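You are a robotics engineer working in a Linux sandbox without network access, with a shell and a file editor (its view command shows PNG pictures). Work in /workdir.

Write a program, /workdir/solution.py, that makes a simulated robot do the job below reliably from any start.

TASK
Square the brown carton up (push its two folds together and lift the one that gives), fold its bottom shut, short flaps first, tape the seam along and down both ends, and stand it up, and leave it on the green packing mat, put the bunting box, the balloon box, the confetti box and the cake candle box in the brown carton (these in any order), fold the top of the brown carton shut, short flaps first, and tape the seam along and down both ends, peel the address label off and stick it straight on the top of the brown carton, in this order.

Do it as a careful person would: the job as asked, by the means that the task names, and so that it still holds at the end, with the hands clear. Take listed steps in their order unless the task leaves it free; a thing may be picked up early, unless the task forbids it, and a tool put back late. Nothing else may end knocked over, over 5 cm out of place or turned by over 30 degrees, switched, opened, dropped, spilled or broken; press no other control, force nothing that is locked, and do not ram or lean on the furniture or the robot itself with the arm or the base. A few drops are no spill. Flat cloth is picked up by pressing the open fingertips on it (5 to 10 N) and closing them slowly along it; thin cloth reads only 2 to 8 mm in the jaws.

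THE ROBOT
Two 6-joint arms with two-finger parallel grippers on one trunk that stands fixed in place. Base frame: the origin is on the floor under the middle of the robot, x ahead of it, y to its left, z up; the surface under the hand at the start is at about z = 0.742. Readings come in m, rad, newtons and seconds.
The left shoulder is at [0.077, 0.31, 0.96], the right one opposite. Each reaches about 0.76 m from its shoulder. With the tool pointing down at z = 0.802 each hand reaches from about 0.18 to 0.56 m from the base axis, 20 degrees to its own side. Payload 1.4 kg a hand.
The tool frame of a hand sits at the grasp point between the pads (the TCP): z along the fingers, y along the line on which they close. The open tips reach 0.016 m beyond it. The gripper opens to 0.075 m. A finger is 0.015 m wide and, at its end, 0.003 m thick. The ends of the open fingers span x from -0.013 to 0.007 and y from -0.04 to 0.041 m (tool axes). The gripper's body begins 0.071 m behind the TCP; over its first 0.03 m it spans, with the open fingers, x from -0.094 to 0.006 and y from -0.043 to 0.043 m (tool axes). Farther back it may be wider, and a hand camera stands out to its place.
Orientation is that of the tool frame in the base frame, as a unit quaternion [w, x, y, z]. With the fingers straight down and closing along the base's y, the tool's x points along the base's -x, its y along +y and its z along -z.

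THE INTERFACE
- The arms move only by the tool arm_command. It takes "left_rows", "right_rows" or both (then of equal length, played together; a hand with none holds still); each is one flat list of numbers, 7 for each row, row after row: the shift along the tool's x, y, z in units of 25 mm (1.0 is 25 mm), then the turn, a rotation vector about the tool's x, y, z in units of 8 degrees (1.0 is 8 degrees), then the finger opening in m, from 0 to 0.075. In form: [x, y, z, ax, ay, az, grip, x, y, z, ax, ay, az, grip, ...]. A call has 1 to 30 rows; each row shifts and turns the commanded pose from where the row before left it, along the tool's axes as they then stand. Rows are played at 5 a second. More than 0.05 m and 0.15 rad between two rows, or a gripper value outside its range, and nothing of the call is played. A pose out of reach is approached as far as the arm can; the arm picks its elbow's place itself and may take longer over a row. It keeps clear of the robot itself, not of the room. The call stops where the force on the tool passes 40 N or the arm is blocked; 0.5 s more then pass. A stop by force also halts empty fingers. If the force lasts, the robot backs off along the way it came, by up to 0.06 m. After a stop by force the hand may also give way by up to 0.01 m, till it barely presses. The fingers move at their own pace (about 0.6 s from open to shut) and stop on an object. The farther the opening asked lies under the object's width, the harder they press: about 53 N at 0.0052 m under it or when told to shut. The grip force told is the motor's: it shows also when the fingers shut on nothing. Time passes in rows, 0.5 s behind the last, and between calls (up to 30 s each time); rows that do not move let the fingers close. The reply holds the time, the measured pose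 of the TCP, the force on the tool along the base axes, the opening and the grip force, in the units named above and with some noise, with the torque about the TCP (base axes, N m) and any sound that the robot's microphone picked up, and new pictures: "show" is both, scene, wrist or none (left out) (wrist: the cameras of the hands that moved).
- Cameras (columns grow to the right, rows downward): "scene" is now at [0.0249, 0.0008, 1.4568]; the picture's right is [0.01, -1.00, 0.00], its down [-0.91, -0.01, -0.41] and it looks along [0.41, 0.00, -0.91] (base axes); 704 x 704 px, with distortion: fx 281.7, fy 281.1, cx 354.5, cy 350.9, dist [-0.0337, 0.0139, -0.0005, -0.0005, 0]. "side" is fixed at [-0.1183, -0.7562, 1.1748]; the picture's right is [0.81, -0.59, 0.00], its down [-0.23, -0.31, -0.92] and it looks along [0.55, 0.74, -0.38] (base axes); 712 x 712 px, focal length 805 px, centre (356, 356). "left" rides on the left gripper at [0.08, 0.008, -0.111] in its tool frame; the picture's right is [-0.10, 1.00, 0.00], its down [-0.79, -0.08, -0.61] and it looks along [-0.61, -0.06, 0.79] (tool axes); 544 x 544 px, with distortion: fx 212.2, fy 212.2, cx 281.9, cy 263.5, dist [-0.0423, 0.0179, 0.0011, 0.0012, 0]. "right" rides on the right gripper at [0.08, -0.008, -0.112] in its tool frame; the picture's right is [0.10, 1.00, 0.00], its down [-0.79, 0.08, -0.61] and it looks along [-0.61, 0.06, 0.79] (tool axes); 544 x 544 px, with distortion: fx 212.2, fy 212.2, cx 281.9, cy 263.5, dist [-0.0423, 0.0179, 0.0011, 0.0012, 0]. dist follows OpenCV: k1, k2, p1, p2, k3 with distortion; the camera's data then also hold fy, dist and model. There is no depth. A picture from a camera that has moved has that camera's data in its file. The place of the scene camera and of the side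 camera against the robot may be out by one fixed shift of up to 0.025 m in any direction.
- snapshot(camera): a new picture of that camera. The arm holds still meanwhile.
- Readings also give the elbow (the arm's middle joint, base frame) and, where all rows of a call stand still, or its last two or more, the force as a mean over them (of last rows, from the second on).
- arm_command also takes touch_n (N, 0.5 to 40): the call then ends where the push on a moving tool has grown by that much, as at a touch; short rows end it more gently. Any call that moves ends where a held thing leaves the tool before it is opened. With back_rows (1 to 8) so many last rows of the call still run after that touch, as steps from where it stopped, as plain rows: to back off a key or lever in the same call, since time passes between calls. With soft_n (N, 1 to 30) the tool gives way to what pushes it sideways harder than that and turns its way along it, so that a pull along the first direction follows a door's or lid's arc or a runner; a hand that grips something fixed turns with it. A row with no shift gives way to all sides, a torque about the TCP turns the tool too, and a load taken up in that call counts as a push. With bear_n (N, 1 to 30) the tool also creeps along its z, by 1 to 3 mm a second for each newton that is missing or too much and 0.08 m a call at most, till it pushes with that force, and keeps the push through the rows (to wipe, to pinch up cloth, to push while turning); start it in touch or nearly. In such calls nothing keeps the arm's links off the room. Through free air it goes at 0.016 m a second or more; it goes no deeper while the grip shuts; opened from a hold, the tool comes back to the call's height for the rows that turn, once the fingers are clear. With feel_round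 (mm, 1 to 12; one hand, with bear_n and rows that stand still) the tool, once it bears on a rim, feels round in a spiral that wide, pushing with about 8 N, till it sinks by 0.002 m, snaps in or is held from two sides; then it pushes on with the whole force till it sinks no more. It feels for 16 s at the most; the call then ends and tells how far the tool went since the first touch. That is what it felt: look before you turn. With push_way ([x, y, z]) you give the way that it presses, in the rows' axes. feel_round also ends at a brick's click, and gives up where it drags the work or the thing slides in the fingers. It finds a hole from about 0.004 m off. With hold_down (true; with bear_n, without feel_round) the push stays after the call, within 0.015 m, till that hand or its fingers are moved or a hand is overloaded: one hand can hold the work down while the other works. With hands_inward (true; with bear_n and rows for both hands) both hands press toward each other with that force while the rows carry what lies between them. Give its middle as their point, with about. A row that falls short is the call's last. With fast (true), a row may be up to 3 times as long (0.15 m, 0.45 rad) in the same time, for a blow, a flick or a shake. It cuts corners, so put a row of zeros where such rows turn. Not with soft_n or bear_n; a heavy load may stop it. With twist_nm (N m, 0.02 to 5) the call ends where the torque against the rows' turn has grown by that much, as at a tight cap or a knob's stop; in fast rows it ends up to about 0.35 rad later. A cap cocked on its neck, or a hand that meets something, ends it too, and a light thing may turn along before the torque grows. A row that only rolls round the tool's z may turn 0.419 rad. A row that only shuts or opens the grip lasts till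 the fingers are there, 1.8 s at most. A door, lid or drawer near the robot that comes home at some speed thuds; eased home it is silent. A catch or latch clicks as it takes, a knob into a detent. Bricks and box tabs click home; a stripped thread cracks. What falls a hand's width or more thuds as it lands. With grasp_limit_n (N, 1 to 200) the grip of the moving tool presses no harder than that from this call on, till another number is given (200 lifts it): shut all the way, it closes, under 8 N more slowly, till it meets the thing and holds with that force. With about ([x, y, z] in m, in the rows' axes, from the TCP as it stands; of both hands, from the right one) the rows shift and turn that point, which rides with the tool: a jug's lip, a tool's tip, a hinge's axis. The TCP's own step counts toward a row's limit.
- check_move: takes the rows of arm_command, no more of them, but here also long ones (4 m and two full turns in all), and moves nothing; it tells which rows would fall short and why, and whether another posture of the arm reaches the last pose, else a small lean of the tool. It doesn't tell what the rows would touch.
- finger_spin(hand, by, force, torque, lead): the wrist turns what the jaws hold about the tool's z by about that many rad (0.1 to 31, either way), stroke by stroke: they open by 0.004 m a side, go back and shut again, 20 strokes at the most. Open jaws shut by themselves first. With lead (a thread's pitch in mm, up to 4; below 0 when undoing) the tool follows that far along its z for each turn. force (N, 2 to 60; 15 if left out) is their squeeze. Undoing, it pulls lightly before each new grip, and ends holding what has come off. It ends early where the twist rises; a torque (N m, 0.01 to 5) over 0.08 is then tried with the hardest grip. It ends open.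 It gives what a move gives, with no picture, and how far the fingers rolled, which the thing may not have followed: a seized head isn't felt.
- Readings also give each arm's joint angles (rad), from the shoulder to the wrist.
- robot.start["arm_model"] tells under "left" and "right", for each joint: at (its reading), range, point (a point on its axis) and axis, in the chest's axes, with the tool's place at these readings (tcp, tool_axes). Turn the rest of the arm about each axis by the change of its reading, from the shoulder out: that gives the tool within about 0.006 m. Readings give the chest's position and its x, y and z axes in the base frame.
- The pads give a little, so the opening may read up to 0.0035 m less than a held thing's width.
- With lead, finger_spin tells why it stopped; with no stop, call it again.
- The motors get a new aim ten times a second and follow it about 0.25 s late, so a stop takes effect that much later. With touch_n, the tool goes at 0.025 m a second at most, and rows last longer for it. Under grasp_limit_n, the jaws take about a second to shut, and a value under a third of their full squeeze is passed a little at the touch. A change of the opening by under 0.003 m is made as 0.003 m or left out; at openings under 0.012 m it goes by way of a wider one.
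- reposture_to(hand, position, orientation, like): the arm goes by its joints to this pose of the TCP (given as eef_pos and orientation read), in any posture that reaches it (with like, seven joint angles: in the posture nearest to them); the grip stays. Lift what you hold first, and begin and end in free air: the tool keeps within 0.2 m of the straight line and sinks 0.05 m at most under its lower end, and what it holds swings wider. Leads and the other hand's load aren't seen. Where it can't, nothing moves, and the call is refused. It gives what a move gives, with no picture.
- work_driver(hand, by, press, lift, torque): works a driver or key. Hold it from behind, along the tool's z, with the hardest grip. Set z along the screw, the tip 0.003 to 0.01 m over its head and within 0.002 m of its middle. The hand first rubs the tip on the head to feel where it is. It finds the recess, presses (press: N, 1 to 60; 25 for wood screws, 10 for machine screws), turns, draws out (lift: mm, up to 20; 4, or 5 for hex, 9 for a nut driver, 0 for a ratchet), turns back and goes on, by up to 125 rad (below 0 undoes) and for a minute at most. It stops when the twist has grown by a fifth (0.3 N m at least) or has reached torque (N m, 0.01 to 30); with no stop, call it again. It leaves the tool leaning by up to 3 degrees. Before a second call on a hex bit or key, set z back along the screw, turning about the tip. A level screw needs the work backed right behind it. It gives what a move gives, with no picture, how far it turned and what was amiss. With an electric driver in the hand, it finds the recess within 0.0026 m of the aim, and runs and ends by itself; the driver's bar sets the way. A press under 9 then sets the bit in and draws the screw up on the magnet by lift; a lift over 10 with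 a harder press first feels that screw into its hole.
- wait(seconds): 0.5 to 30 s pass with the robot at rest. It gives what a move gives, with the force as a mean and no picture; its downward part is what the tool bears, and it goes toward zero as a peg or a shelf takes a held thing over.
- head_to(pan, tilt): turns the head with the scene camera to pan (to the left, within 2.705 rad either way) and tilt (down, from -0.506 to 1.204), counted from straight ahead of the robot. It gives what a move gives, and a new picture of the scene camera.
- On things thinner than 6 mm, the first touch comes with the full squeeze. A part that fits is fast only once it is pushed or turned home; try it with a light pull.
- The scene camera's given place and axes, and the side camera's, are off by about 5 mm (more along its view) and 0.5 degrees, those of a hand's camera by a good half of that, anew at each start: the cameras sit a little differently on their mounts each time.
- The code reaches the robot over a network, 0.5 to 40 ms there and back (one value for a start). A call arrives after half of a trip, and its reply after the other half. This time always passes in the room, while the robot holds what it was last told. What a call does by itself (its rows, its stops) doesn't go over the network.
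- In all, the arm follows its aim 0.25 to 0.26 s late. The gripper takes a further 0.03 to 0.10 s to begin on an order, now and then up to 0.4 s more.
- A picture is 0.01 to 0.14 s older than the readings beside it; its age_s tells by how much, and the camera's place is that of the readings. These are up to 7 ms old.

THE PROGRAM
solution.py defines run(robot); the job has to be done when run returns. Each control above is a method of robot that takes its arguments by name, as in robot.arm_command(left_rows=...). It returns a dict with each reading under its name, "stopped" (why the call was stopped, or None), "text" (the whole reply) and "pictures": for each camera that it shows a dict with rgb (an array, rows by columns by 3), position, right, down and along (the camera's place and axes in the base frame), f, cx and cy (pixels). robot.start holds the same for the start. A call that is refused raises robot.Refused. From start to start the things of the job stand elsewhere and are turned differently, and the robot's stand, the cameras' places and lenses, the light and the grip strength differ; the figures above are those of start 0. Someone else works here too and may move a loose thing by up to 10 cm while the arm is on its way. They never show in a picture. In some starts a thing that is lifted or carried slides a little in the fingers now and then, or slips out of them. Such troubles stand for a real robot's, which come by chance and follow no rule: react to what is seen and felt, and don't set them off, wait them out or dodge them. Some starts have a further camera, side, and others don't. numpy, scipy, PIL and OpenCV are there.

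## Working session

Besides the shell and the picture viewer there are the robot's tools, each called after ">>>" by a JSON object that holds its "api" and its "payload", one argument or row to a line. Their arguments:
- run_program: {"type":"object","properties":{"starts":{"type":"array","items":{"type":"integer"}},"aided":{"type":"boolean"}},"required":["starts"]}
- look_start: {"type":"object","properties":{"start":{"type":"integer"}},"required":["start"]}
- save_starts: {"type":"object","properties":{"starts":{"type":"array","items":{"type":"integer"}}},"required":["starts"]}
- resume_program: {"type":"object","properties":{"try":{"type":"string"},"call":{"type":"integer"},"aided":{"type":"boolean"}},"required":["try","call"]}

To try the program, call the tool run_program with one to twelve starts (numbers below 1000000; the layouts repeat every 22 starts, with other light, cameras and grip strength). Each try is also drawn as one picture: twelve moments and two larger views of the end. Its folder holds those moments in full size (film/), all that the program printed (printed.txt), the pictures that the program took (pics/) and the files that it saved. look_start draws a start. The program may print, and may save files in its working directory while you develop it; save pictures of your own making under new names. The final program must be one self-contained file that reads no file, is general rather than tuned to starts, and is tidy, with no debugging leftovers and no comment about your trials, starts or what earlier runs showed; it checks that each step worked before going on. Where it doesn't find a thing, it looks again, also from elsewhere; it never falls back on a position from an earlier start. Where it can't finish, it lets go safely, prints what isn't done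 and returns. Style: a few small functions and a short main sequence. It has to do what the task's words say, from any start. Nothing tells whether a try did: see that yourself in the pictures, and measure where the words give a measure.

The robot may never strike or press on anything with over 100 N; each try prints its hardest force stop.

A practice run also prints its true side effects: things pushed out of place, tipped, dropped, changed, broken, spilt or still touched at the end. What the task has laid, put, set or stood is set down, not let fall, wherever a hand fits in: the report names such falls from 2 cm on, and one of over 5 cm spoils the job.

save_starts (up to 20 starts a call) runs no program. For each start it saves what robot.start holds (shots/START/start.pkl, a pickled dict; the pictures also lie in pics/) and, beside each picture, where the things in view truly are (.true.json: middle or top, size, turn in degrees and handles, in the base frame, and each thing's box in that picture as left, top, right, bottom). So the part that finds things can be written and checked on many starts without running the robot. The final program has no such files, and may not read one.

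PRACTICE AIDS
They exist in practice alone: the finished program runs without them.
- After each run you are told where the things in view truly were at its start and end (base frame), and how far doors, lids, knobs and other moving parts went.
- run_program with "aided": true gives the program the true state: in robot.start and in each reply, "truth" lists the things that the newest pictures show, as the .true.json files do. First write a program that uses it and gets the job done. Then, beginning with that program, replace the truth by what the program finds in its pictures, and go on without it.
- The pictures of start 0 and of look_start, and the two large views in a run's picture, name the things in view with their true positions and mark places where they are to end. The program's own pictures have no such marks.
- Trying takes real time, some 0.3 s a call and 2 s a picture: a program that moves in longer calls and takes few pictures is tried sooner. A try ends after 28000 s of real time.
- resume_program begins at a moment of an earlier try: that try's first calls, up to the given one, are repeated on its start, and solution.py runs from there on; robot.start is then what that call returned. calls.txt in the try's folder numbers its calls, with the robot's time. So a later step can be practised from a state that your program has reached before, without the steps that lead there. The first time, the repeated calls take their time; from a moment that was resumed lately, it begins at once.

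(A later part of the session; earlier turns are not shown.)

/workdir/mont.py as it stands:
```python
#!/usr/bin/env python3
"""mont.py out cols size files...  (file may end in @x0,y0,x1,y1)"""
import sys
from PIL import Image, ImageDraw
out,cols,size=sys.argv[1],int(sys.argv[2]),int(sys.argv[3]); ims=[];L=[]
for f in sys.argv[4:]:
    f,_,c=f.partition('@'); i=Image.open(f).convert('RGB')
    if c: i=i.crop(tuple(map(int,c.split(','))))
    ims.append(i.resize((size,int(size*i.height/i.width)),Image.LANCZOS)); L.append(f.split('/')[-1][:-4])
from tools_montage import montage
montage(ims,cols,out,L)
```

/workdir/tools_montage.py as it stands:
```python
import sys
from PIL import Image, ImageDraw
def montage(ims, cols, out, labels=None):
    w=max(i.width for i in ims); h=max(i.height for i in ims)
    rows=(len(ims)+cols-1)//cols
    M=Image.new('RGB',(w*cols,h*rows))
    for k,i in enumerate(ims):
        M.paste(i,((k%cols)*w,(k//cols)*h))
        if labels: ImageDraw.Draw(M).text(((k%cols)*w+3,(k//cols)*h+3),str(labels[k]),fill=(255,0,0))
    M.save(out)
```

>>> {"api": "resume_program", "payload": {
  "try": "085_start1",
  "call": 294,
  "aided": true
}}

```text
start 1: the program ran to its end; ended at 1308 s after 285 calls; force stops 0; side effects: confetti box was let fall 3 cm into its place; picture: runs/087_start1/film.png
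truly, at the start (base frame, m): brown carton middle [0.467, 0.039, 0.744], turned -58.0 degrees; green packing mat top [0.485, 0.0, 0.742], turned -90.0 degrees; bunting box middle [0.349, 0.441, 0.755], turned -11.0 degrees; brown carton inside top [0.429, 0.015, 0.82], turned -58.0 degrees; balloon box middle [0.385, -0.303, 0.758], turned 75.0 degrees; confetti box middle [0.4, -0.411, 0.757], turned 112.0 degrees; cake candle box middle [0.435, 0.296, 0.751], turned -22.0 degrees; address label middle [0.622, 0.313, 0.816], turned -90.0 degrees; brown carton front bottom flap middle [0.392, -0.008, 0.744], turned to 0.0 degrees (shut 90.0, open 0.0); brown carton back bottom flap middle [0.471, -0.136, 0.753], turned to 0.0 degrees (shut 90.0, open 0.0); brown carton left bottom flap middle [0.379, 0.019, 0.75], turned to 0.0 degrees (shut 90.0, open 0.0); brown carton left wall middle [0.451, 0.064, 0.75], turned to 2.0 degrees (shut 90.0, open 0.0); brown carton left top flap middle [0.523, 0.109, 0.75], turned to 0.0 degrees (shut 90.0, open 0.0); brown carton back wall middle [0.546, -0.089, 0.753], turned to 178.0 degrees (shut 90.0, open 0.0); brown carton front top flap middle [0.542, 0.086, 0.744], turned to 0.0 degrees (shut 90.0, open 0.0); brown carton back top flap middle [0.622, -0.042, 0.753], turned to 0.0 degrees (shut 90.0, open 0.0)
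truly, at the end (base frame, m): brown carton middle [0.469, 0.231, 0.794], turned -69.0 degrees; green packing mat top [0.485, 0.0, 0.742], turned -90.0 degrees; bunting box middle [0.392, 0.148, 0.764], turned -159.0 degrees; address label middle [0.622, 0.313, 0.816], turned -90.0 degrees; brown carton left wall middle [0.36, 0.301, 0.794], turned to 87.4 degrees (shut 90.0, open 0.0); brown carton left top flap middle [0.376, 0.266, 0.841], turned to 89.7 degrees (shut 90.0, open 0.0); red tape gun middle [0.499, -0.439, 0.769], turned -85.0 degrees; brown carton back top flap middle [0.364, 0.184, 0.845], turned to 89.9 degrees (shut 90.0, open 0.0); brown carton front top flap middle [0.433, 0.218, 0.845], turned to 90.0 degrees (shut 90.0, open 0.0); brown carton back wall middle [0.328, 0.171, 0.794], turned to 92.6 degrees (shut 90.0, open 0.0); brown carton back bottom flap middle [0.364, 0.184, 0.744], turned to 90.0 degrees (shut 90.0, open 0.0); brown carton front bottom flap middle [0.433, 0.218, 0.744], turned to 90.0 degrees (shut 90.0, open 0.0); brown carton right top flap middle [0.421, 0.136, 0.841], turned to 89.7 degrees (shut 90.0, open 0.0)
truly, parts that move: brown carton front bottom flap turns from 90 (shut) to 0 (open) degrees: 0 at the start, 0 to 90.2 on the way, 90 at the end; brown carton back bottom flap turns from 90 (shut) to 0 (open) degrees: 0 at the start, 0 to 90.2 on the way, 90 at the end; brown carton left bottom flap turns from 90 (shut) to 0 (open) degrees: 0 at the start, 0 to 89.9 on the way, 89.9 at the end; brown carton left wall turns from 90 (shut) to 0 (open) degrees: 2 at the start, 2 to 87.4 on the way, 87.4 at the end; brown carton left top flap turns from 90 (shut) to 0 (open) degrees: 0 at the start, -1.5 to 130.4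 on the way, 89.7 at the end; brown carton back wall turns from 90 (shut) to 0 (open) degrees: 178 at the start, 92.6 to 178 on the way, 92.6 at the end; brown carton front top flap turns from 90 (shut) to 0 (open) degrees: 0 at the start, -38.5 to 90.3 on the way, 90 at the end; brown carton back top flap turns from 90 (shut) to 0 (open) degrees: 0 at the start, -32.5 to 90.4 on the way, 89.9 at the end
EXC
```

```bash
cd /workdir; grep -v '^== cp\|confirm' runs/087_start1/log.txt | cut -c1-210 | head -90
```

```text
resume /workdir/runs/085_start1/cp_19.pkl
> spread
[303] spread L [0.341 0.043 0.891] [ 0.  6. 13.] R [ 0.566 -0.005  0.915] [-3.  1.  3.] C [0.538, 0.002, 0.794] y-88.0 t90 bB=90 bT=-32 fB=90 fT=-38 lB=90 lwall=87 rwall=87
[312] C [0.539, 0.001, 0.794] y-89.0 t90
     guess d [-1 -4  0] yaw -0.9 skew 0.0 flaps [4, 3, 3, -2] | fit d [2 0 0] yaw 0.0 skew 0.0 flaps [0, 0, 0, 0] misfit 0.010
> stow cake candle box
   stow cake candle box 0.008 blk0/ball12@4 0.003, blk7/ball17@4 0.003, blk6/ball1@4 0.005 | table/ball32@0 0.027
   wrist cake candle box 0.79 [1. 1. 0.]
[327] C [0.54, 0.002, 0.794] y-88.0 t90
     guess d [ 1 -1  0] yaw -0.1 skew 0.0 flaps [0, 0, 0, 1] | fit d [ 2 -1  0] yaw -0.0 skew 0.0 flaps [0, 0, 0, 0] misfit 0.019
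> stow bunting box
   stow bunting box 0.004 blk12/ball2@4 -0.001, blk2/ball13@4 -0.000, blk9/ball15@4 0.004 | table/ball32@0 0.017
   wrist bunting box 0.94 [ 1. -0.  0.]
[344] C [0.54, 0.002, 0.794] y-88.0 t90
     guess d [ 2 -1  0] yaw -0.1 skew 0.0 flaps [0, 0, 0, 0] | fit d [ 2 -1  0] yaw -0.0 skew 0.0 flaps [0, 0, 0, 0] misfit 0.019
> stow balloon box
   stow balloon box 0.006 blk0/ball13@4 0.001, blk1/ball32@4 0.004, blk7/ball32@3 0.004 | 
   wrist balloon box 0.90 [ 1. -1.  0.]
[361] C [0.545, 0.002, 0.794] y-90.0 t90
     guess d [-3 -3  0] yaw 1.3 skew 0.0 flaps [1, 0, -1, -1] | fit d [ 2 -1  0] yaw -0.0 skew 0.0 flaps [0, 0, 0, 0] misfit 0.025
> slide
[371] C [0.531, 0.006, 0.794] y-89.0 t90
     guess d [-2 -5  0] yaw -1.3 skew 0.0 flaps [0, 0, 0, 1] | fit d [2 0 0] yaw 0.0 skew 0.0 flaps [0, 0, 0, 0] misfit 0.021
> stow confetti box
   stow confetti box 0.004 blk14/ball5@4 -0.001, blk11/ball17@3 -0.001, blk2/ball12@4 0.002 | blk2/ball1@0 0.017
   wrist confetti box 0.86 [ 0. -1.  0.]
[387] C [0.531, 0.006, 0.794] y-89.0 t90
     guess d [2 0 0] yaw 0.0 skew 0.0 flaps [-1, -1, 1, 2] | fit d [ 2 -1  0] yaw -0.0 skew 0.0 flaps [0, 0, 0, 0] misfit 0.023
> slide
[397] C [0.537, -0.029, 0.794] y-75.0 t90
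     guess d [ 5 -1  0] yaw -0.2 skew 0.0 flaps [1, 1, -1, 0] | fit d [ 2 -1  0] yaw 0.0 skew 0.0 flaps [0, 0, 0, 0] misfit 0.020
> fold_right
[417] C [0.537, -0.029, 0.794] y-75.0 t90
     guess d [ 2 -1  0] yaw 0.1 skew 0.0 flaps [0, 5, 0, 0] | fit d [ 2 -1  0] yaw 0.0 skew 0.0 flaps [0, 0, 0, 0] misfit 0.022
> fold_left
[423] braced L [0.202 0.501 0.995] [-0. -0. -0.] R [ 0.448 -0.139  0.829] [-0.  1.  3.] C [0.537, -0.029, 0.794] y-75.0 t90 bB=90 bT=-13 fB=90 fT=-17 lT=-2 lwall=87 rT=122 rwall=87
[433] C [0.537, -0.029, 0.794] y-75.0 t90
     guess d [ 2 -1  0] yaw -0.2 skew 0.0 flaps [0, -9, 0, 3] | fit d [ 1 -1  0] yaw 0.0 skew 0.0 flaps [0, 0, 0, 0] misfit 0.014
> tuck
   choose right 0.002 [ 0.511  0.139 -0.848] [-0.818 -0.223 -0.53 ] blk3/ball31@1 0.002, blk1/ball32@1 0.003, blk11/ball8@1 0.005
[444] pressed L [0.348 0.01  0.901] [ 0. -1.  0.] R [ 0.471 -0.05   0.845] [-1.  0.  3.] C [0.538, -0.029, 0.794] y-75.0 t90 bB=90 bT=-13 fB=90 fT=-17 lT=102 lwall=87 rT=103 rwall=87
[448] tucked L [0.406 0.024 0.878] [-5. -4. 11.] R [ 0.476 -0.053  0.84 ] [ 6.  5. -8.] C [0.526, -0.041, 0.797] y-79.0 t87 bB=90 bT=60 fB=90 fT=-17 lT=111 lwall=87 rT=113 rwall=87
[456] C [0.531, -0.035, 0.794] y-79.0 t90
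     guess d [8 1 0] yaw 3.1 skew 0.0 flaps [-2, -15, 11, -8] | fit d [ 2 -1  0] yaw 0.0 skew 0.0 flaps [0, 0, 0, 0] misfit 0.005
> fold_long
[462] long in L [0.449 0.046 0.859] [-0.  0.  5.] R [ 0.416 -0.067  0.855] [-2. -2. 22.] C [0.531, -0.035, 0.794] y-79.0 t90 bB=90 bT=90 fB=90 fT=90 lT=90 lwall=87 rT=90 rwall=87
[467] C [0.531, -0.035, 0.794] y-79.0 t90 bB=90 bT=90 fB=90 fT=90 lT=90 lwall=87 rT=90 rwall=87
     guess d [ 3 -2  0] yaw 0.9 skew 0.6 flaps [] | fit d [1 0 0] yaw -0.2 skew 0.6 flaps [] misfit 0.001
> tape
   wrist gun 0.83 False
   gun: aim 3 read 5 true centre 4 handle 3 roller~5 f 0
   [482] text: heard: snap, rip, rip
   gun: aim 3 read -13 true centre 13 handle 27 roller~-7 f 4
   gun: aim 3 read 9 true centre 19 handle 19 roller~18 f 2
   [498] text: heard: snap
   strip False [{'rip', 'snap'}, set(), set(), set(), {'snap'}] last z -14
   refind gun (np.float64(0.5935995222038348), array([ 0.491, -0.423,  0.769])) (np.float64(0.8878874924310672), array([ 0.489, -0.439,  0.769]))
[514] C [0.469, 0.231, 0.794] y-69.0 t90 bB=90 bT=90 fB=90 fT=90 lT=90 lwall=87
     guess d [  58 -254    0] yaw -9.7 skew 0.6 flaps [] | fit d [1 0 0] yaw 0.4 skew 0.6 flaps [] misfit 0.001
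[516] C [0.469, 0.231, 0.794] y-69.0 t90 bB=90 bT=90 fB=90 fT=90 lT=90 lwall=87
     guess d [1 0 0] yaw 0.4 skew 0.6 flaps [] | fit d [2 0 0] yaw 0.4 skew 0.6 flaps [] misfit 0.012
> slide
   choose right -1.203 [-0.492  0.688 -0.534] [0.073 0.643 0.762] J4@8 -1.203, J6@1 -1.022
PRINT the fingers missed the flap: looking again
!! trouble the fingers missed the flap ['<lambda>', 'close', 'g', 'slide', 'take_near_flap', 'take_flap']
[525] C [0.469, 0.231, 0.794] y-69.0 t90 bB=90 bT=90 fB=90 fT=90 lT=90 lwall=87
     guess d [2 0 0] yaw 0.4 skew 0.6 flaps [-50, 79, -68, 1] | fit d [2 0 0] yaw 0.1 skew 0.6 flaps [-50, 0, -68, 1] misfit 0.020
> slide
   choose right -1.200 [-0.488  0.69  -0.534] [0.075 0.643 0.762] J4@8 -1.200, J6@3 -1.032
PRINT the fingers missed the flap: looking again
!! trouble the fingers missed the flap ['<lambda>', 'close', 'g', 'slide', 'take_near_flap', 'take_flap']
[534] C [0.469, 0.231, 0.794] y-69.0 t90 bB=90 bT=90 fB=90 fT=90 lT=90 lwall=87
     guess d [2 0 0] yaw 0.1 skew 0.6 flaps [-50, -1, -68, 1] | fit d [2 0 0] yaw 0.4 skew 0.6 flaps [-50, 0, -68, 1] misfit 0.019
> slide
   choose right -1.211 [-0.496  0.686 -0.532] [0.078 0.645 0.76 ] J4@8 -1.211, J6@1 -1.020
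PRINT the fingers missed the flap: looking again
!! trouble the fingers missed the flap ['<lambda>', 'close', 'g', 'slide', 'take_near_flap', 'take_flap']
[543] C [0.469, 0.231, 0.794] y-69.0 t90 bB=90 bT=90 fB=90 fT=90 lT=90 lwall=87
     guess d [2 0 0] yaw 0.4 skew 0.6 flaps [-50, -2, -68, 1] | fit d [2 0 0] yaw -0.1 skew 0.6 flaps [-50, 0, -68, 1] misfit 0.019
> slide
   choose right -1.207 [-0.489  0.691 -0.533] [0.081 0.644 0.761] J4@8 -1.207, J6@1 -1.036
PRINT the fingers missed the flap: looking again
!! trouble the fingers missed the flap ['<lambda>', 'close', 'g', 'slide', 'take_near_flap', 'take_flap']
[552] C [0.469, 0.231, 0.794] y-69.0 t90 bB=90 bT=90 fB=90 fT=90 lT=90 lwall=87
     guess d [2 0 0] yaw -0.1 skew 0.6 flaps [-50, 1, -68, 1] | fit d [2 0 0] yaw 0.0 skew 0.6 flaps [-50, 0, -68, 0] misfit 0.019
> slide
   choose right -1.204 [-0.489  0.691 -0.533] [0.078 0.643 0.762] J4@8 -1.204, J6@1 -1.034
PRINT the fingers missed the flap: looking again
!! trouble the fingers missed the flap ['<lambda>', 'close', 'g', 'slide', 'take_near_flap', 'take_flap']
[561] C [0.469, 0.231, 0.794] y-69.0 t90 bB=90 bT=90 fB=90 fT=90 lT=90 lwall=87 rT=90
```

```bash
cd /workdir; awk '$1>=467 && $1<=500' runs/087_start1/trace.txt | grep -v snapshot | cut -c1-215; echo; grep 'tape' runs/085_start1/trace.txt | grep -v snapshot | sed -n '9,17p' | cut -c1-215; ls runs/087_start1/pics | awk -F_ '$1>=200' | grep png | tr '\n' ' '
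```

```text
468 1047s close/tape rows12 | L tip [443 -46 842] f [ 0  0 22] o 0.0340 
469 1051s take_gun/reach_for/travel rows16 | R tip [ 471 -379  812] f [-2  1  1] o 0.0497 
470 1052s take_gun/reach_for/settle rows2 | R tip [ 472 -380  797] f [-1 -1  0] o 0.0497 
471 1053s take_gun/reach_for/settle rows2 | R tip [ 470 -380  794] f [0 0 0] o 0.0497 
473 1054s close/tape/take_gun rows4 | R tip [ 471 -380  748] f [0 0 1] o 0.0497 
474 1056s tape/take_gun/grip rows2 | R tip [ 470 -380  748] f [1 1 2] o 0.0219 
475 1057s close/tape rows6 | R tip [ 471 -380  848] f [ 1  0 -5] o 0.0219 roller s -508 x -93 z 21 rise 0 tq 0.29 tilt -89.4 yaw 0.2 
476 1062s close/tape/travel rows20 | R tip [ 508 -226  982] f [ 0  0 -2] o 0.0219 roller s -149 x 6 z -51 rise 90 tq 0.06 tilt 0.5 yaw 0.1 
477 1063s close/tape/settle rows2 | R tip [ 508 -226  982] f [ 0  0 -3] o 0.0219 roller s -149 x 6 z -52 rise 90 tq 0.06 tilt 0.5 yaw 0.1 
478 1064s close/tape/settle rows2 | R tip [ 508 -226  979] f [ 0  0 -4] o 0.0219 roller s -149 x 5 z -54 rise 90 tq 0.09 tilt 0.3 yaw 0.2 
481 1066s close/tape rows7 | R tip [ 504 -211  977] f [ 1 -5 -4] o 0.0219 roller s -115 x 5 z -52 rise 96 tq -0.77 tilt 0.8 yaw 0.8 heard: rip
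482 1070s close/tape/stretch rows17 | R tip [ 487 -142 1042] f [ 1 -5  2] o 0.0219 roller s -111 x -4 z 7 rise 75 tq -0.76 tilt -0.8 yaw -2.3 heard: snap, rip, rip
483 1072s close/tape/stretch rows5 | R tip [ 487 -114 1036] f [ 1 -5  2] o 0.0219 roller s -109 x -5 z 6 rise 67 tq -1.07 tilt -2.2 yaw -3.3 
484 1073s close/tape/stretch rows6 | L tip [439   3 849] f [ 1 -1 10] o 0.0340 | R tip [ 483  -77 1022] f [ 2 -9  1] o 0.0225 roller s -101 x -12 z 3 rise 57 tq -1.53 tilt -4.5 yaw -4.9 
485 1075s close/tape/stretch rows5 | L tip [430  43 849] f [ 1  0 10] o 0.0340 | R tip [ 487  -51 1014] f [  0 -10   0] o 0.0232 roller s -86 x -13 z 2 rise 54 tq -1.73 tilt -6.7 yaw -6.9 
488 1077s close/tape rows8 | L tip [411 144 852] f [1 0 0] o 0.0340 heard: rip
489 1080s close/tape/travel rows12 | L tip [ 375  416 1195] f [ 1 -1 -1] o 0.0000 
490 1083s close/tape/stretch rows11 | R tip [ 483   63 1008] f [ 0 -3 -4] o 0.0219 roller s 26 x 23 z -8 rise 55 tq 0.12 tilt -3.5 yaw -0.6 
491 1086s close/tape/stretch rows10 | R tip [454 131 988] f [-1 -5 -3] o 0.0219 roller s 62 x 13 z -6 rise 42 tq -0.05 tilt -1.8 yaw -1.1 
492 1088s close/tape/stretch rows9 | R tip [436 191 964] f [ 0 -6 -2] o 0.0219 roller s 97 x 9 z -5 rise 30 tq -0.21 tilt -0.6 yaw -1.3 
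495 1093s close/tape/travel rows19 | L tip [395 -64 892] f [ 0 -1  1] o 0.0000 
496 1096s close/tape rows11 | L tip [359 -25 818] f [0 0 1] o 0.0000 
497 1098s close/tape/stretch rows9 | R tip [429 205 943] f [ 0 -2 -4] o 0.0219 roller s 96 x -3 z -2 rise 22 tq 0.35 tilt -1.1 yaw -3.4 
498 1100s close/tape/stretch rows6 | R tip [434 202 911] f [-1  0  5] o 0.0219 roller s 82 x -1 z -14 rise 15 tq -0.71 tilt -0.8 yaw -4.4 heard: snap
499 1101s close/tape rows5 | R tip [433 219 918] f [ 0 -9  4] o 0.0219 roller s 102 x 0 z -12 rise 16 tq -1.20 tilt -0.1 yaw -5.3 
500 1103s close/tape rows5 | L tip [393 -61 889] f [-1  0  0] o 0.0000 

232 471s close/tape/stretch rows17 | R tip [ 525 -126 1123] f [-1 -2  2] o 0.0219 roller s -79 x 5 z 13 rise 81 tq 0.06 tilt 0.5 yaw 0.3 heard: rip, rip, rip
233 472s close/tape/stretch rows5 | R tip [ 513  -98 1121] f [ 0 -2  3] o 0.0219 roller s -70 x 1 z 12 rise 74 tq -0.15 tilt 0.1 yaw -0.5 
234 474s close/tape/stretch rows6 | L tip [463  -4 922] f [ 1 -2 10] o 0.0340 | R tip [ 500  -54 1118] f [ 0 -2  4] o 0.0219 roller s -41 x 0 z 12 rise 69 tq -0.26 tilt -0.3 yaw -0.6 heard: rip
235 476s close/tape/stretch rows5 | L tip [451  34 923] f [ 1  0 10] o 0.0340 | R tip [ 493  -21 1118] f [-1 -2  5] o 0.0219 roller s -10 x 4 z 12 rise 68 tq -0.34 tilt -0.2 yaw -0.7 heard: rip
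238 478s close/tape rows7 | L tip [419 135 925] f [ 1  1 -1] o 0.0340 
239 481s close/tape/travel rows11 | L tip [ 374  413 1195] f [-1 -2  0] o 0.0000 
240 483s close/tape/stretch rows10 | R tip [ 468   55 1104] f [ 0 -2  2] o 0.0219 roller s 27 x 4 z 13 rise 55 tq -0.42 tilt -0.1 yaw -0.2 heard: rip
241 486s close/tape/stretch rows10 | R tip [ 447  124 1077] f [-1 -3  2] o 0.0219 roller s 58 x 3 z 12 rise 40 tq -0.59 tilt -0.2 yaw -0.6 heard: rip
242 488s close/tape/stretch rows11 | R tip [ 423  194 1033] f [ 0 -2  2] o 0.0219 roller s 95 x 3 z 12 rise 22 tq -0.74 tilt 0.0 yaw -0.4 heard: rip, rip
340_side.png 342_scene.png 348_side.png 349_scene.png 357_scene.png 358_side.png 361_left.png 367_scene.png 372_scene.png 373_side.png 377_left.png 384_scene.png 389_scene.png 390_side.png 394_right.png 401_scene.png 406_scene.png 407_side.png 409_scene.png 416_scene.png 417_side.png 421_right.png 428_scene.png 433_scene.png 434_side.png 436_scene.png 443_scene.png 444_side.png 446_scene.png 463_scene.png 464_side.png 469_side.png 470_scene.png 479_scene.png 480_side.png 482_scene.png 490_side.png 491_scene.png 494_side.png 495_scene.png 502_scene.png 503_side.png 508_side.png 509_scene.png 513_scene.png 514_side.png 519_right.png 526_scene.png 527_side.png 533_scene.png 534_side.png 540_scene.png 541_side.png 560_scene.png 561_side.png 562_scene.png 563_side.png 565_scene.png 571_scene.png 572_side.png 574_scene.png 580_scene.png 581_side.png 583_scene.png 589_scene.png 590_side.png 592_scene.png 598_scene.png 599_side.png 601_scene.png 607_scene.png 608_side.png 610_scene.png 616_scene.png 617_side.png 619_scene.png 625_scene.png 626_side.png 
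```

```bash
cd /workdir; grep 'stow' runs/087_start1/trace.txt | grep -v 'snapshot\|settle\|reach_for' | cut -c1-130; grep 'tape' runs/085_start1/trace.txt | grep -v snapshot | sed -n '1p;7,8p;18,26p' | cut -c1-215; ./mont.py /tmp/m.png 3 520 runs/087_start1/pics/433_scene.png@280,190,430,340 runs/087_start1/pics/533_scene.png@250,150,500,400 runs/087_start1/pics/534_side.png@200,150,700,650
```

```text
316 636s fill/stow/take_box rows4 | L tip [455 302 749] f [1 0 1] o 0.0750 
317 639s stow/take_box/grip rows2 | L tip [454 303 749] f [0 0 0] o 0.0437 
318 641s fill/stow/take_box rows4 | L tip [456 303 809] f [0 0 0] o 0.0437 
319 645s fill/stow/travel rows16 | L tip [462 -85 956] f [-2  1  0] o 0.0437 
322 649s fill/stow rows15 | L tip [490 -82 762] f [-1 -1  2] o 0.0437 
323 650s fill/stow/grip rows2 | L tip [490 -83 761] f [0 0 0] o 0.0508 
324 653s fill/stow rows12 | L tip [461 -85 953] f [ 0  1 -1] o 0.0508 
332 668s fill/stow/take_box rows4 | L tip [350 480 752] f [1 0 0] o 0.0747 
333 671s stow/take_box/grip rows2 | L tip [350 480 751] f [0 0 0] o 0.0513 
334 672s fill/stow/take_box rows4 | L tip [350 479 811] f [ 0 -1 -1] o 0.0513 
335 679s fill/stow/travel rows29 | L tip [458 -87 962] f [0 0 1] o 0.0513 
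339 684s fill/stow rows15 | L tip [434 -86 764] f [0 0 0] o 0.0513 
340 685s fill/stow/grip rows2 | L tip [434 -86 762] f [-1  0  1] o 0.0582 
341 688s fill/stow rows12 | L tip [463 -84 957] f [-3  1 -1] o 0.0582 
349 702s fill/stow/take_box rows4 | R tip [ 384 -528  757] f [-1  0 -1] o 0.0750 
350 705s stow/take_box/grip rows2 | R tip [ 385 -528  757] f [0 0 1] o 0.0495 
351 706s fill/stow/take_box rows4 | R tip [ 385 -528  816] f [-1  0 -2] o 0.0495 
352 712s fill/stow/travel rows24 | R tip [453  75 970] f [ 1  0 -1] o 0.0490 
356 718s fill/stow rows16 | R tip [490  72 772] f [-4 -2  4] o 0.0490 
357 719s fill/stow/grip rows2 | R tip [490  72 772] f [-3 -1  2] o 0.0559 
358 722s fill/stow rows12 | R tip [457  73 963] f [ 0  0 -1] o 0.0559 
376 792s fill/stow/take_box rows4 | R tip [ 414 -402  755] f [-1  0  0] o 0.0750 
377 794s stow/take_box/grip rows2 | R tip [ 414 -402  755] f [0 0 1] o 0.0499 
378 796s fill/stow/take_box rows4 | R tip [ 416 -402  815] f [ 0 -1 -2] o 0.0499 
379 801s fill/stow/travel rows19 | R tip [448  88 964] f [-2 -1 -1] o 0.0499 
382 806s fill/stow rows15 | R tip [423  97 790] f [-2 -8 18] o 0.0490 
383 807s fill/stow/grip rows2 | R tip [424 101 788] f [-1 -2 11] o 0.0559 
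384 810s fill/stow rows12 | R tip [447  88 966] f [-2 -1 -1] o 0.0559 
218 448s close/tape rows14 | L tip [475 -52 913] f [ 0  1 20] o 0.0340 
228 465s close/tape/settle rows2 | R tip [ 555 -222 1054] f [ 0  0 -4] o 0.0219 roller s -149 x 3 z -53 rise 90 tq 0.05 tilt 0.0 yaw -0.2 
231 467s close/tape rows7 | R tip [ 550 -207 1050] f [ 0 -5 -4] o 0.0219 roller s -115 x 3 z -53 rise 96 tq -0.82 tilt 0.2 yaw 0.3 
245 494s close/tape/travel rows21 | L tip [ 433 -101  961] f [ 0 -1  1] o 0.0000 
246 497s close/tape rows13 | L tip [432 -94 912] f [-1  0 20] o 0.0000 
247 500s close/tape/stretch rows9 | R tip [ 417  217 1006] f [-1  3 -5] o 0.0219 roller s 116 x 3 z -12 rise 21 tq 0.72 tilt -0.1 yaw -0.7 heard: rip
248 501s close/tape/stretch rows6 | R tip [418 216 963] f [-2  3 -3] o 0.0219 roller s 116 x 4 z -56 rise 21 tq 0.73 tilt 0.1 yaw -0.8 heard: rip
249 503s close/tape rows5 | R tip [414 230 981] f [ 0 -2 -4] o 0.0219 roller s 141 x 6 z -54 rise 27 tq 0.31 tilt 0.4 yaw -0.3 
250 505s close/tape rows7 | L tip [ 435 -101  961] f [-1  0  0] o 0.0000 
251 509s close/tape/travel rows17 | L tip [ 372  415 1194] f [ 0  0 -1] o 0.0000 
252 514s close/tape rows21 | R tip [ 486   -2 1174] f [ 0  0 -4] o 0.0219 roller s 0 x 5 z 70 rise 65 tq 0.16 tilt 0.4 yaw -0.4 heard: snap
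253 520s tape/set_down/travel rows23 | R tip [ 473 -381  814] f [ 1  0 -4] o 0.0219 roller s -483 x -178 z -86 rise -0 tq 0.26 tilt -89.6 yaw -0.3 
```

View /tmp/m.png

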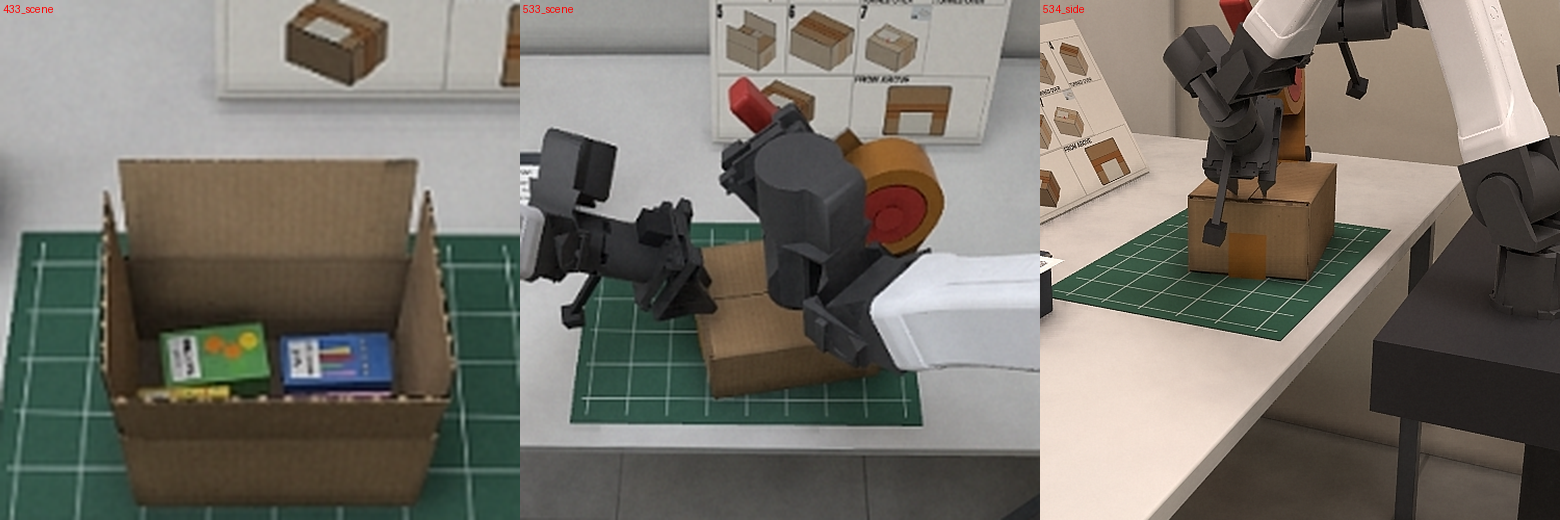

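```bash
cd /workdir; ./mont.py /tmp/m.png 2 600 runs/087_start1/pics/560_scene.png@190,180,340,330 runs/087_start1/pics/561_side.png@150,200,600,650
```

```text
(no output)
```

View /tmp/m.png

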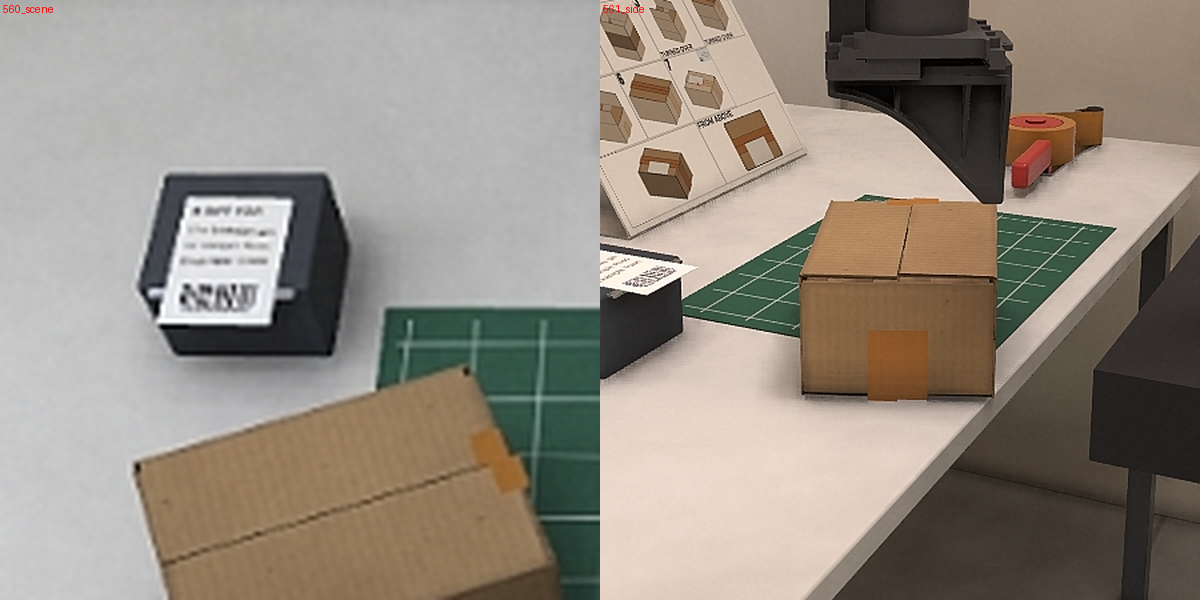

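```bash
cd /workdir && wc -l src/*.py && cat build.sh && cat cfg.py && cat src/m_job.py
```

```text
   164 src/a_geom.py
   125 src/b_cam.py
   233 src/c_move.py
   174 src/d_plan.py
    95 src/e_carton.py
   225 src/f_see.py
   192 src/f_watch.py
    55 src/g_handle.py
   135 src/h_square.py
   151 src/i_flaps.py
   123 src/j_gun.py
   113 src/k_boxes.py
    82 src/l_label.py
   175 src/m_job.py
   165 src/z_dev.py
  2207 total
#!/bin/bash
cd /workdir; cat src/[a-y]_*.py src/z_dev.py ${1:-e41.py} | sed '/^#CFG/r cfg.py' > solution.py; python3 -m py_compile solution.py
RESUME=['/workdir/runs/085_start1/cp_19.pkl']


# ---------------------------------------------------------------- the job
# Each stage looks at the carton as last seen, does the one step that is due and returns the carton as it should then be.
# When nothing is left to do, it returns None.

def gun_rest(rig):
    """Where the gun lies between its uses, so that the right hand can take it for taping."""
    return lying_gun(V(np.clip(rig.mat[0] - 0.025, 0.47, 0.53), min(-0.38, rig.mat[1] - 0.33), TABLE_TOP + 0.025), -85 * DEG)


def gun_at(rig, goal, within, turn):
    gun = thing(rig, "gun")
    return np.linalg.norm(gun.p - goal.p) < within and abs(wrap(bearing(gun.R[:, 0]) - bearing(goal.R[:, 0]))) < turn


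def thing(rig, name):
    views = other_views(rig)
    while name not in rig.things:
        view = next(views, None)
        if view is None:
            raise Failed(f"the {name} doesn't show")
        follow_things(rig, view)
    return rig.things[name]


def hand_for(rig, name):
    return rig.left if thing(rig, name).p[1] > rig.mat[1] else rig.right


def make_room(rig, carton):
    """Move the boxes out of the way of the carton and the gun."""
    low, high = min(rig.mat[1] - 0.31, -0.26), max(rig.mat[1] + 0.25, 0.24)
    reserved = [Block(V(0.5, (low + high) / 2, TABLE_TOP), np.eye(3), V(0.4, (high - low) / 2, 0.04)), gun_rest(rig)]
    for name in sorted(set(BOXES) - set(rig.stowed), key=lambda name: -abs(thing(rig, name).p[1])):
        if not lies_well(rig, hand_for(rig, name), name, rig.things[name], reserved):
            return set_aside(rig, carton, hand_for(rig, name), name, reserved)
    return None


def square_up(rig, carton):
    if carton.skew > 68 * DEG:
        return None
    if carton.flaps["back", BOTTOM] > (-26 if rig.troubled and carton.skew < 20 * DEG else -15) * DEG:
        return raise_flap(rig, carton)
    y, angle = (0.075, 88 * DEG) if carton.skew < 23 * DEG else (-0.02, 143 * DEG)
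    goal = carton.but(p=V(np.clip(rig.mat[0] - 0.04, 0.48, 0.52), rig.mat[1] + y, carton.p[2]), R=LYING)
    if carton.like(goal, 0.012, 4 * DEG):
        return fold_walls(rig, carton, angle)
    turn = rotvec(LYING @ carton.R.T)
    return shift(rig, carton, goal if np.linalg.norm(turn) < 55 * DEG else goal.placed(goal.middle, rot(turn / 2) @ carton.R))


def closing_place(rig, carton, end):
    """The carton standing with this end up, where both hands and the gun reach all round it."""
    if end == BOTTOM:
        x = np.clip(rig.mat[0] - 0.11, 0.465, 0.475)
        middle = V(x, -0.055 - (x - 0.465), MAT_TOP + TALL / 2 + FLAP)
    else:
        x = np.clip(rig.mat[0] - 0.052, 0.46, 0.495)
        middle = V(x, np.clip(rig.mat[1] - 0.092, -0.05, 0.008 - 1.3 * max(x - 0.47, 0)), MAT_TOP + (TALL + BOARD) / 2)
    R = standing(105 * DEG, BOTTOM) if end == BOTTOM else rot(15 * DEG * Z) @ rot(np.pi * Y) @ standing(90 * DEG, BOTTOM)
    return carton.but(skew=90 * DEG).placed(middle, R).but(skew=carton.skew)


def splayed(carton):
    return max(carton.flaps[name, carton.upper] for name in (carton.near, carton.far)) < -4 * DEG


def close(rig, carton, end):
    """Fold this end shut, short flaps first, and tape it."""
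    if carton.shut(end):
        if (rig.whole_strip or rig.strips[end] >= len(AIMS)) and shows_tape(head_view(rig), carton):
            return None
        return carton.folded(carton.near, 55 * DEG).folded(carton.far, 55 * DEG)
    if not gun_at(rig, gun_rest(rig), 0.02, 8 * DEG):
        return move_gun(rig, carton, gun_rest(rig))
    goal = closing_place(rig, carton, end)
    if abs(carton.R[2, 1]) < 0.5:
        return upend(rig, carton, goal)
    if rig.troubled and carton.flaps[carton.facing(carton.seam), end] < 15 * DEG and not splayed(carton):
        return spread(rig, carton)
    if not carton.like(goal, 0.007 if rig.troubled else 0.018):
        return slide(rig, carton, goal)
    for name, least, fold in ((carton.facing(-carton.seam), 50, fold_right), (carton.facing(carton.seam), 50, fold_left), (carton.near, 25, tuck)):
        if carton.flaps[name, end] < least * DEG:
            return fold(rig, carton)
    carton = fold_long(rig, carton)
    park(rig, rig.right, carton)
    rig.strips[end], rig.whole_strip = rig.strips[end] + 1, False
    return tape(rig, see(rig, carton, carton), AIMS[(rig.strips[end] - 1) % len(AIMS)])


def loading_place(rig, carton):
    return carton.placed(V(np.clip(rig.mat[0] - 0.07, 0.445, 0.472), 0, MAT_TOP + (TALL + BOARD) / 2), rot(np.pi * Y) @ standing(90 * DEG, BOTTOM))


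def stand_up(rig, carton):
    if carton.R[2, 1] > 0.5:
        return None
    if carton.R[2, 1] > -0.5:
        return upend(rig, carton, loading_place(rig, carton))
    middle = V(*closing_place(rig, carton, BOTTOM).middle[:2] + (0.042, 0.03), MAT_TOP + WIDE / 2 + BOARD)
    return lay_over(rig, carton, carton.placed(middle, rot(np.pi / 2 * Y) @ standing(90 * DEG, BOTTOM)))


def fill(rig, carton):
    """Each hand lays its two boxes in the carton's other half, the first in the far row."""
    waiting = [name for name in BOXES if name not in rig.stowed]
    if not waiting:
        return None
    if not carton.like(loading_place(rig, carton), 0.007 if rig.troubled else 0.015, 5 * DEG):
        return slide(rig, carton, loading_place(rig, carton))
    if not rig.stowed and not splayed(carton):
        return spread(rig, carton)
    hand = hand_for(rig, waiting[0])
    if rig.troubled and (moved := make_room(rig, carton)):
        return moved
    return stow(rig, carton, hand, waiting[0], 1 if len(waiting) % 2 == 0 else -1)


def label(rig, carton):
    view, waiting = head_view(rig), label_on(thing(rig, "feeder"))
    if shows_label(view, label_spot(carton)):
        return None
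    if not shows_label(view, waiting):
        raise Failed("the label doesn't show")
    return put_label(rig, carton, waiting)


def put_gun_back(rig, carton):
    return None if gun_at(rig, rig.gun_home, 0.02, 10 * DEG) else move_gun(rig, carton, rig.gun_home)


STAGES = {"making room": (make_room, 9),
          "squaring the carton up": (square_up, 14),
          "closing and taping its bottom": (lambda rig, carton: close(rig, carton, BOTTOM), 14),
          "standing it up on the mat": (stand_up, 5),
          "putting the boxes in": (fill, 14),
          "closing and taping its top": (lambda rig, carton: close(rig, carton, TOP), 13),
          "sticking the label on": (label, 4),
          "putting the gun back": (put_gun_back, 4)}


def work(rig, stage, steps):
    """Do the stage step by step, looking after each what has come of it."""
    for _ in range(steps):
        step_log(rig, stage)  # DEV
        before = rig.carton
        try:
            expected, rig.troubled = stage(rig, before), False
        except Failed as trouble:
            print(f"{trouble}: looking again")
            say('!! trouble', trouble, [f.name for f in traceback.extract_tb(trouble.__traceback__)][1:])  # DEV
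            expected, rig.troubled = rig.carton, True
            withdraw(rig, expected)
        if expected is None:
            return
        for hand in rig.hands:
            park(rig, hand, expected)
        see(rig, expected, before)
    raise Failed("too many tries")


def run(robot):
    rig, undone = Rig(robot), list(STAGES)
    try:
        survey(rig)
        while undone:
            work(rig, *STAGES[undone[0]])
            del undone[0]
    except Failed as trouble:
        print(f"Stopped, because {trouble}. Not done: {'; '.join(undone)}.")
        if rig.carton:
            withdraw(rig, rig.carton)
```

```bash
cd /workdir && cat src/j_gun.py
```

```text
# ---------------------------------------------------------------- the tape gun

ROLLER, ROLLER_RADIUS, HANDLE, GUN_WEIGHT = V(0.1415, -0.0505, 0), 0.012, V(-0.045, -0.0175, -0.004), 3.9
GUN_CENTRE, AIMS = V(0.02, -0.005, 0), (0.003, 0.01, -0.005)
GUN = np.array([(f, -0.0175, 0, 0.019) for f in (-0.138, -0.11, -0.08, -0.05, -0.02)]
               + [(0.04 + 0.03 * np.cos(a), 0.008 + 0.03 * np.sin(a), 0, 0.029) for a in np.arange(8) * np.pi / 4]
               + [(f, l, z, 0.014) for f, l in ((0.1415, -0.0505), (0.115, -0.03)) for z in (-0.014, 0.014)])


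def lying_gun(handle, yaw):
    R = rot(yaw * Z)
    return Gun(handle - R @ HANDLE, R)


def take_gun(rig, blocks, facing, then=()):
    """Grip the lying gun's handle from above, the fingers' slope toward its nose (0) or its end (180), fit to lay it then so."""
    hand, gun = rig.right, rig.things["gun"]

    def ways():
        for pitch in (90, 80, 70, 60, 50) if facing == 0 else (90,):
            R = lean(facing, pitch)
            poses = [(g.p + g.R @ (HANDLE - 0.025 * X * (facing == 0)), g.R @ R, 0.05) for g in (gun, *then)]
            yield [raised(poses[0], 0.06), *poses]

    path = choose(hand, ways(), [thing for thing in rig.things.values() if thing is not gun] + blocks)[1:]
    reach_for(rig, hand, "gun", path[0], blocks)
    rig.move({hand: path[:1]}, speed=0.08, rest=1)
    if abs(rig.grip(hand, 0.0, grasp_limit_n=200) - 0.022) > 0.004:
        raise Failed("the fingers missed the gun's handle")
    p, R = V(*path[0][0][:2], hand.pose[0][2]), path[0][1]
    del rig.things["gun"]
    hand.hold(np.column_stack([(gun.p + GUN[:, :3] @ gun.R.T - p) @ R, GUN[:, 3]]), GUN_WEIGHT, (gun.p + gun.R @ GUN_CENTRE - p) @ R, path[0])
    return path, ((p - gun.p) @ gun.R, gun.R.T @ R)


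def move_gun(rig, carton, goal):
    """Lay the gun like goal."""
    gun, hand, blocks = rig.things["gun"], rig.right, carton.blocks()
    start, end = gun.p + gun.R @ HANDLE, goal.p + goal.R @ HANDLE
    first, last = bearing(gun.R[:, 0]), bearing(goal.R[:, 0])
    path, _ = take_gun(rig, blocks, 0, [lying_gun(start + (end - start) * t, first + (last - first) * t) for t in np.linspace(0, 1, 7)[1:]])
    rig.move({hand: [raised(pose, 0.06)[:2] for pose in path]}, speed=0.08, turn=0.5)
    set_down(rig, hand, path[-1], blocks)
    rig.things["gun"] = goal
    return carton


def gun_pose(grip, roller, s, rise, force=0 * Z):
    """The hand's pose that has the roller at a point and pressing with a force, and the handle leading along s and raised by rise degrees."""
    nose, left = -s * np.cos(rise * DEG) - Z * np.sin(rise * DEG), Z * np.cos(rise * DEG) - s * np.sin(rise * DEG)
    G = np.column_stack([nose, left, cross(nose, left)])
    p = roller + G @ (grip[0] - ROLLER)
    return p, G @ grip[1], 0.0, np.r_[force, cross(roller - p, force)]


def roller_of(hand):
    return hand.body(hand.pose)[-4:-2, :3].mean(0)


def tape(rig, carton, aside, depth=0.055):
    """Roll one strip up the right wall, along the seam and down the left wall, aimed so far aside.

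    The left hand starts on the two long flaps. The strip counts as whole if it was heard to unwind on each stretch and not to snap."""
    left, right = rig.hands
    s, away, blocks, things = carton.seam, cross(carton.seam, Z), carton.blocks(), list(rig.things.values())
    top, end, r, sounds = carton.top + aside * away, LONG / 2 + BOARD, ROLLER_RADIUS, []
    gun, facing = rig.things["gun"], left.pose[1]

    def hold(along, force, height=0.004):
        return pushing(tips(carton.top + along * s + height * Z, facing, 0.034), -force * Z)

    def roll(along, height, rise, onward=0.0, down=0.0):
        return gun_pose(grip, top + along * s + height * Z, s, rise, onward * s - down * Z)

    def stretch(*legs):
        rig.heard.clear()
        for leg in legs:
            rig.move(leg, speed=0.04)
            right.trim = right.trim - 0.8 * away * ((roller_of(right) - top) @ away)
        sounds.append(set(rig.heard))

    def last_wall(rise):
        return [roll(end - 0.012, r, rise, 0, 6), roll(end, r, rise, 0, 4.5), roll(end + 0.011, 0.007, rise, 0, 1.5),
                roll(end + r + 0.002, -0.008, rise), roll(end + r, -0.015, rise, -5.5), roll(end + r, -depth - 0.005, rise, -5.5)]

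    rig.move({left: [hold(0.08, 9), hold(0, 9), hold(0, 20)]}, speed=0.06)
    lying, grip = take_gun(rig, blocks, 180)
    rig.move({right: [raised(lying[0], 0.1)[:2]]}, speed=0.1)
    ready = roll(-end - 0.04, -depth, 90)
    rig.travel(right, ready[:3], blocks)
    rig.settle({right: ready}, within=0.002)
    gun_log(rig, carton, aside)  # DEV
    rig.move({right: [roll(-end - r, -depth, 95), roll(-end - r, -depth, 95, 5.5)]}, speed=0.04, rest=2)
    stretch({right: [roll(-end - r, 0, 90, 5.5), roll(-end - 0.008, 0.009, 88, 3, 1), roll(0.014 - end, r, 84, 1.3, 2.5), roll(0.026 - end, r, 80, 0.8, 5.5)]})
    if roller_of(right)[2] < top[2]:
        raise Failed("the roller didn't get over the edge")
    stretch({right: [roll(-0.065, r, 75, 0, 7)]}, {right: [roll(-0.035, r, 70, 0, 7)], left: [hold(0.055, 9)]},
            {right: [roll(0, r, 70, 0, 7)], left: [hold(0.095, 9)]})
    gun_log(rig, carton, aside)  # DEV
    rig.move({left: [hold(0.1, 0, 0.01), hold(0.2, 0)]}, speed=0.1)
    rig.travel(left, overhead(left), blocks)
    finish = choose(right, [last_wall(rise) for rise in (22, 27, 32)], things, enough=0.02)
    stretch({right: [roll(0.03, r, 55, 0, 6.5)]}, {right: [roll(0.062, r, 40, 0, 6.5)]}, {right: finish[:1]})
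    gun_log(rig, carton, aside)  # DEV
    spots = [carton.top + along * s - 0.055 * away + 0.003 * Z for along in (0, -0.03)]
    presses = [tips(spot, lean(yaw, pitch)) for spot, pitch, yaw in product(spots, (45, 55, 35), (-30, -15, -45))]
    above, press, firmly = choose(left, [[raised(press, 0.04), press, pushing(press, -18 * Z)] for press in presses], (),
                                  [np.vstack(bodies(right, finish + [right.command(pose) for pose in finish]))])
    rig.travel(left, above, blocks)
    rig.move({left: [press, firmly]}, speed=0.06, rest=1)
    stretch({right: finish[1:-1]})
    stretch({right: finish[-1:]})
    rig.whole_strip = "snap" not in set.union(*sounds) and all("rip" in heard for heard in sounds[:3] + sounds[4:])
    say('   strip', rig.whole_strip, sounds, 'last z %.0f' % ((roller_of(right) - top)[2] * 1000))  # DEV
    rig.move({right: [roll(end + r + 0.02, -depth, 27)]}, speed=0.04)
    rig.move({left: [press, above]}, speed=0.1)
    rig.travel(left, overhead(left), blocks)
    rig.move({right: [roll(end + 0.045, -depth - 0.005, 52), roll(end + 0.05, 0.07, 55), roll(0, 0.07, 65)]}, speed=0.1)
    set_down(rig, right, lying[0], blocks)
    rig.things["gun"] = gun
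    return carton
```

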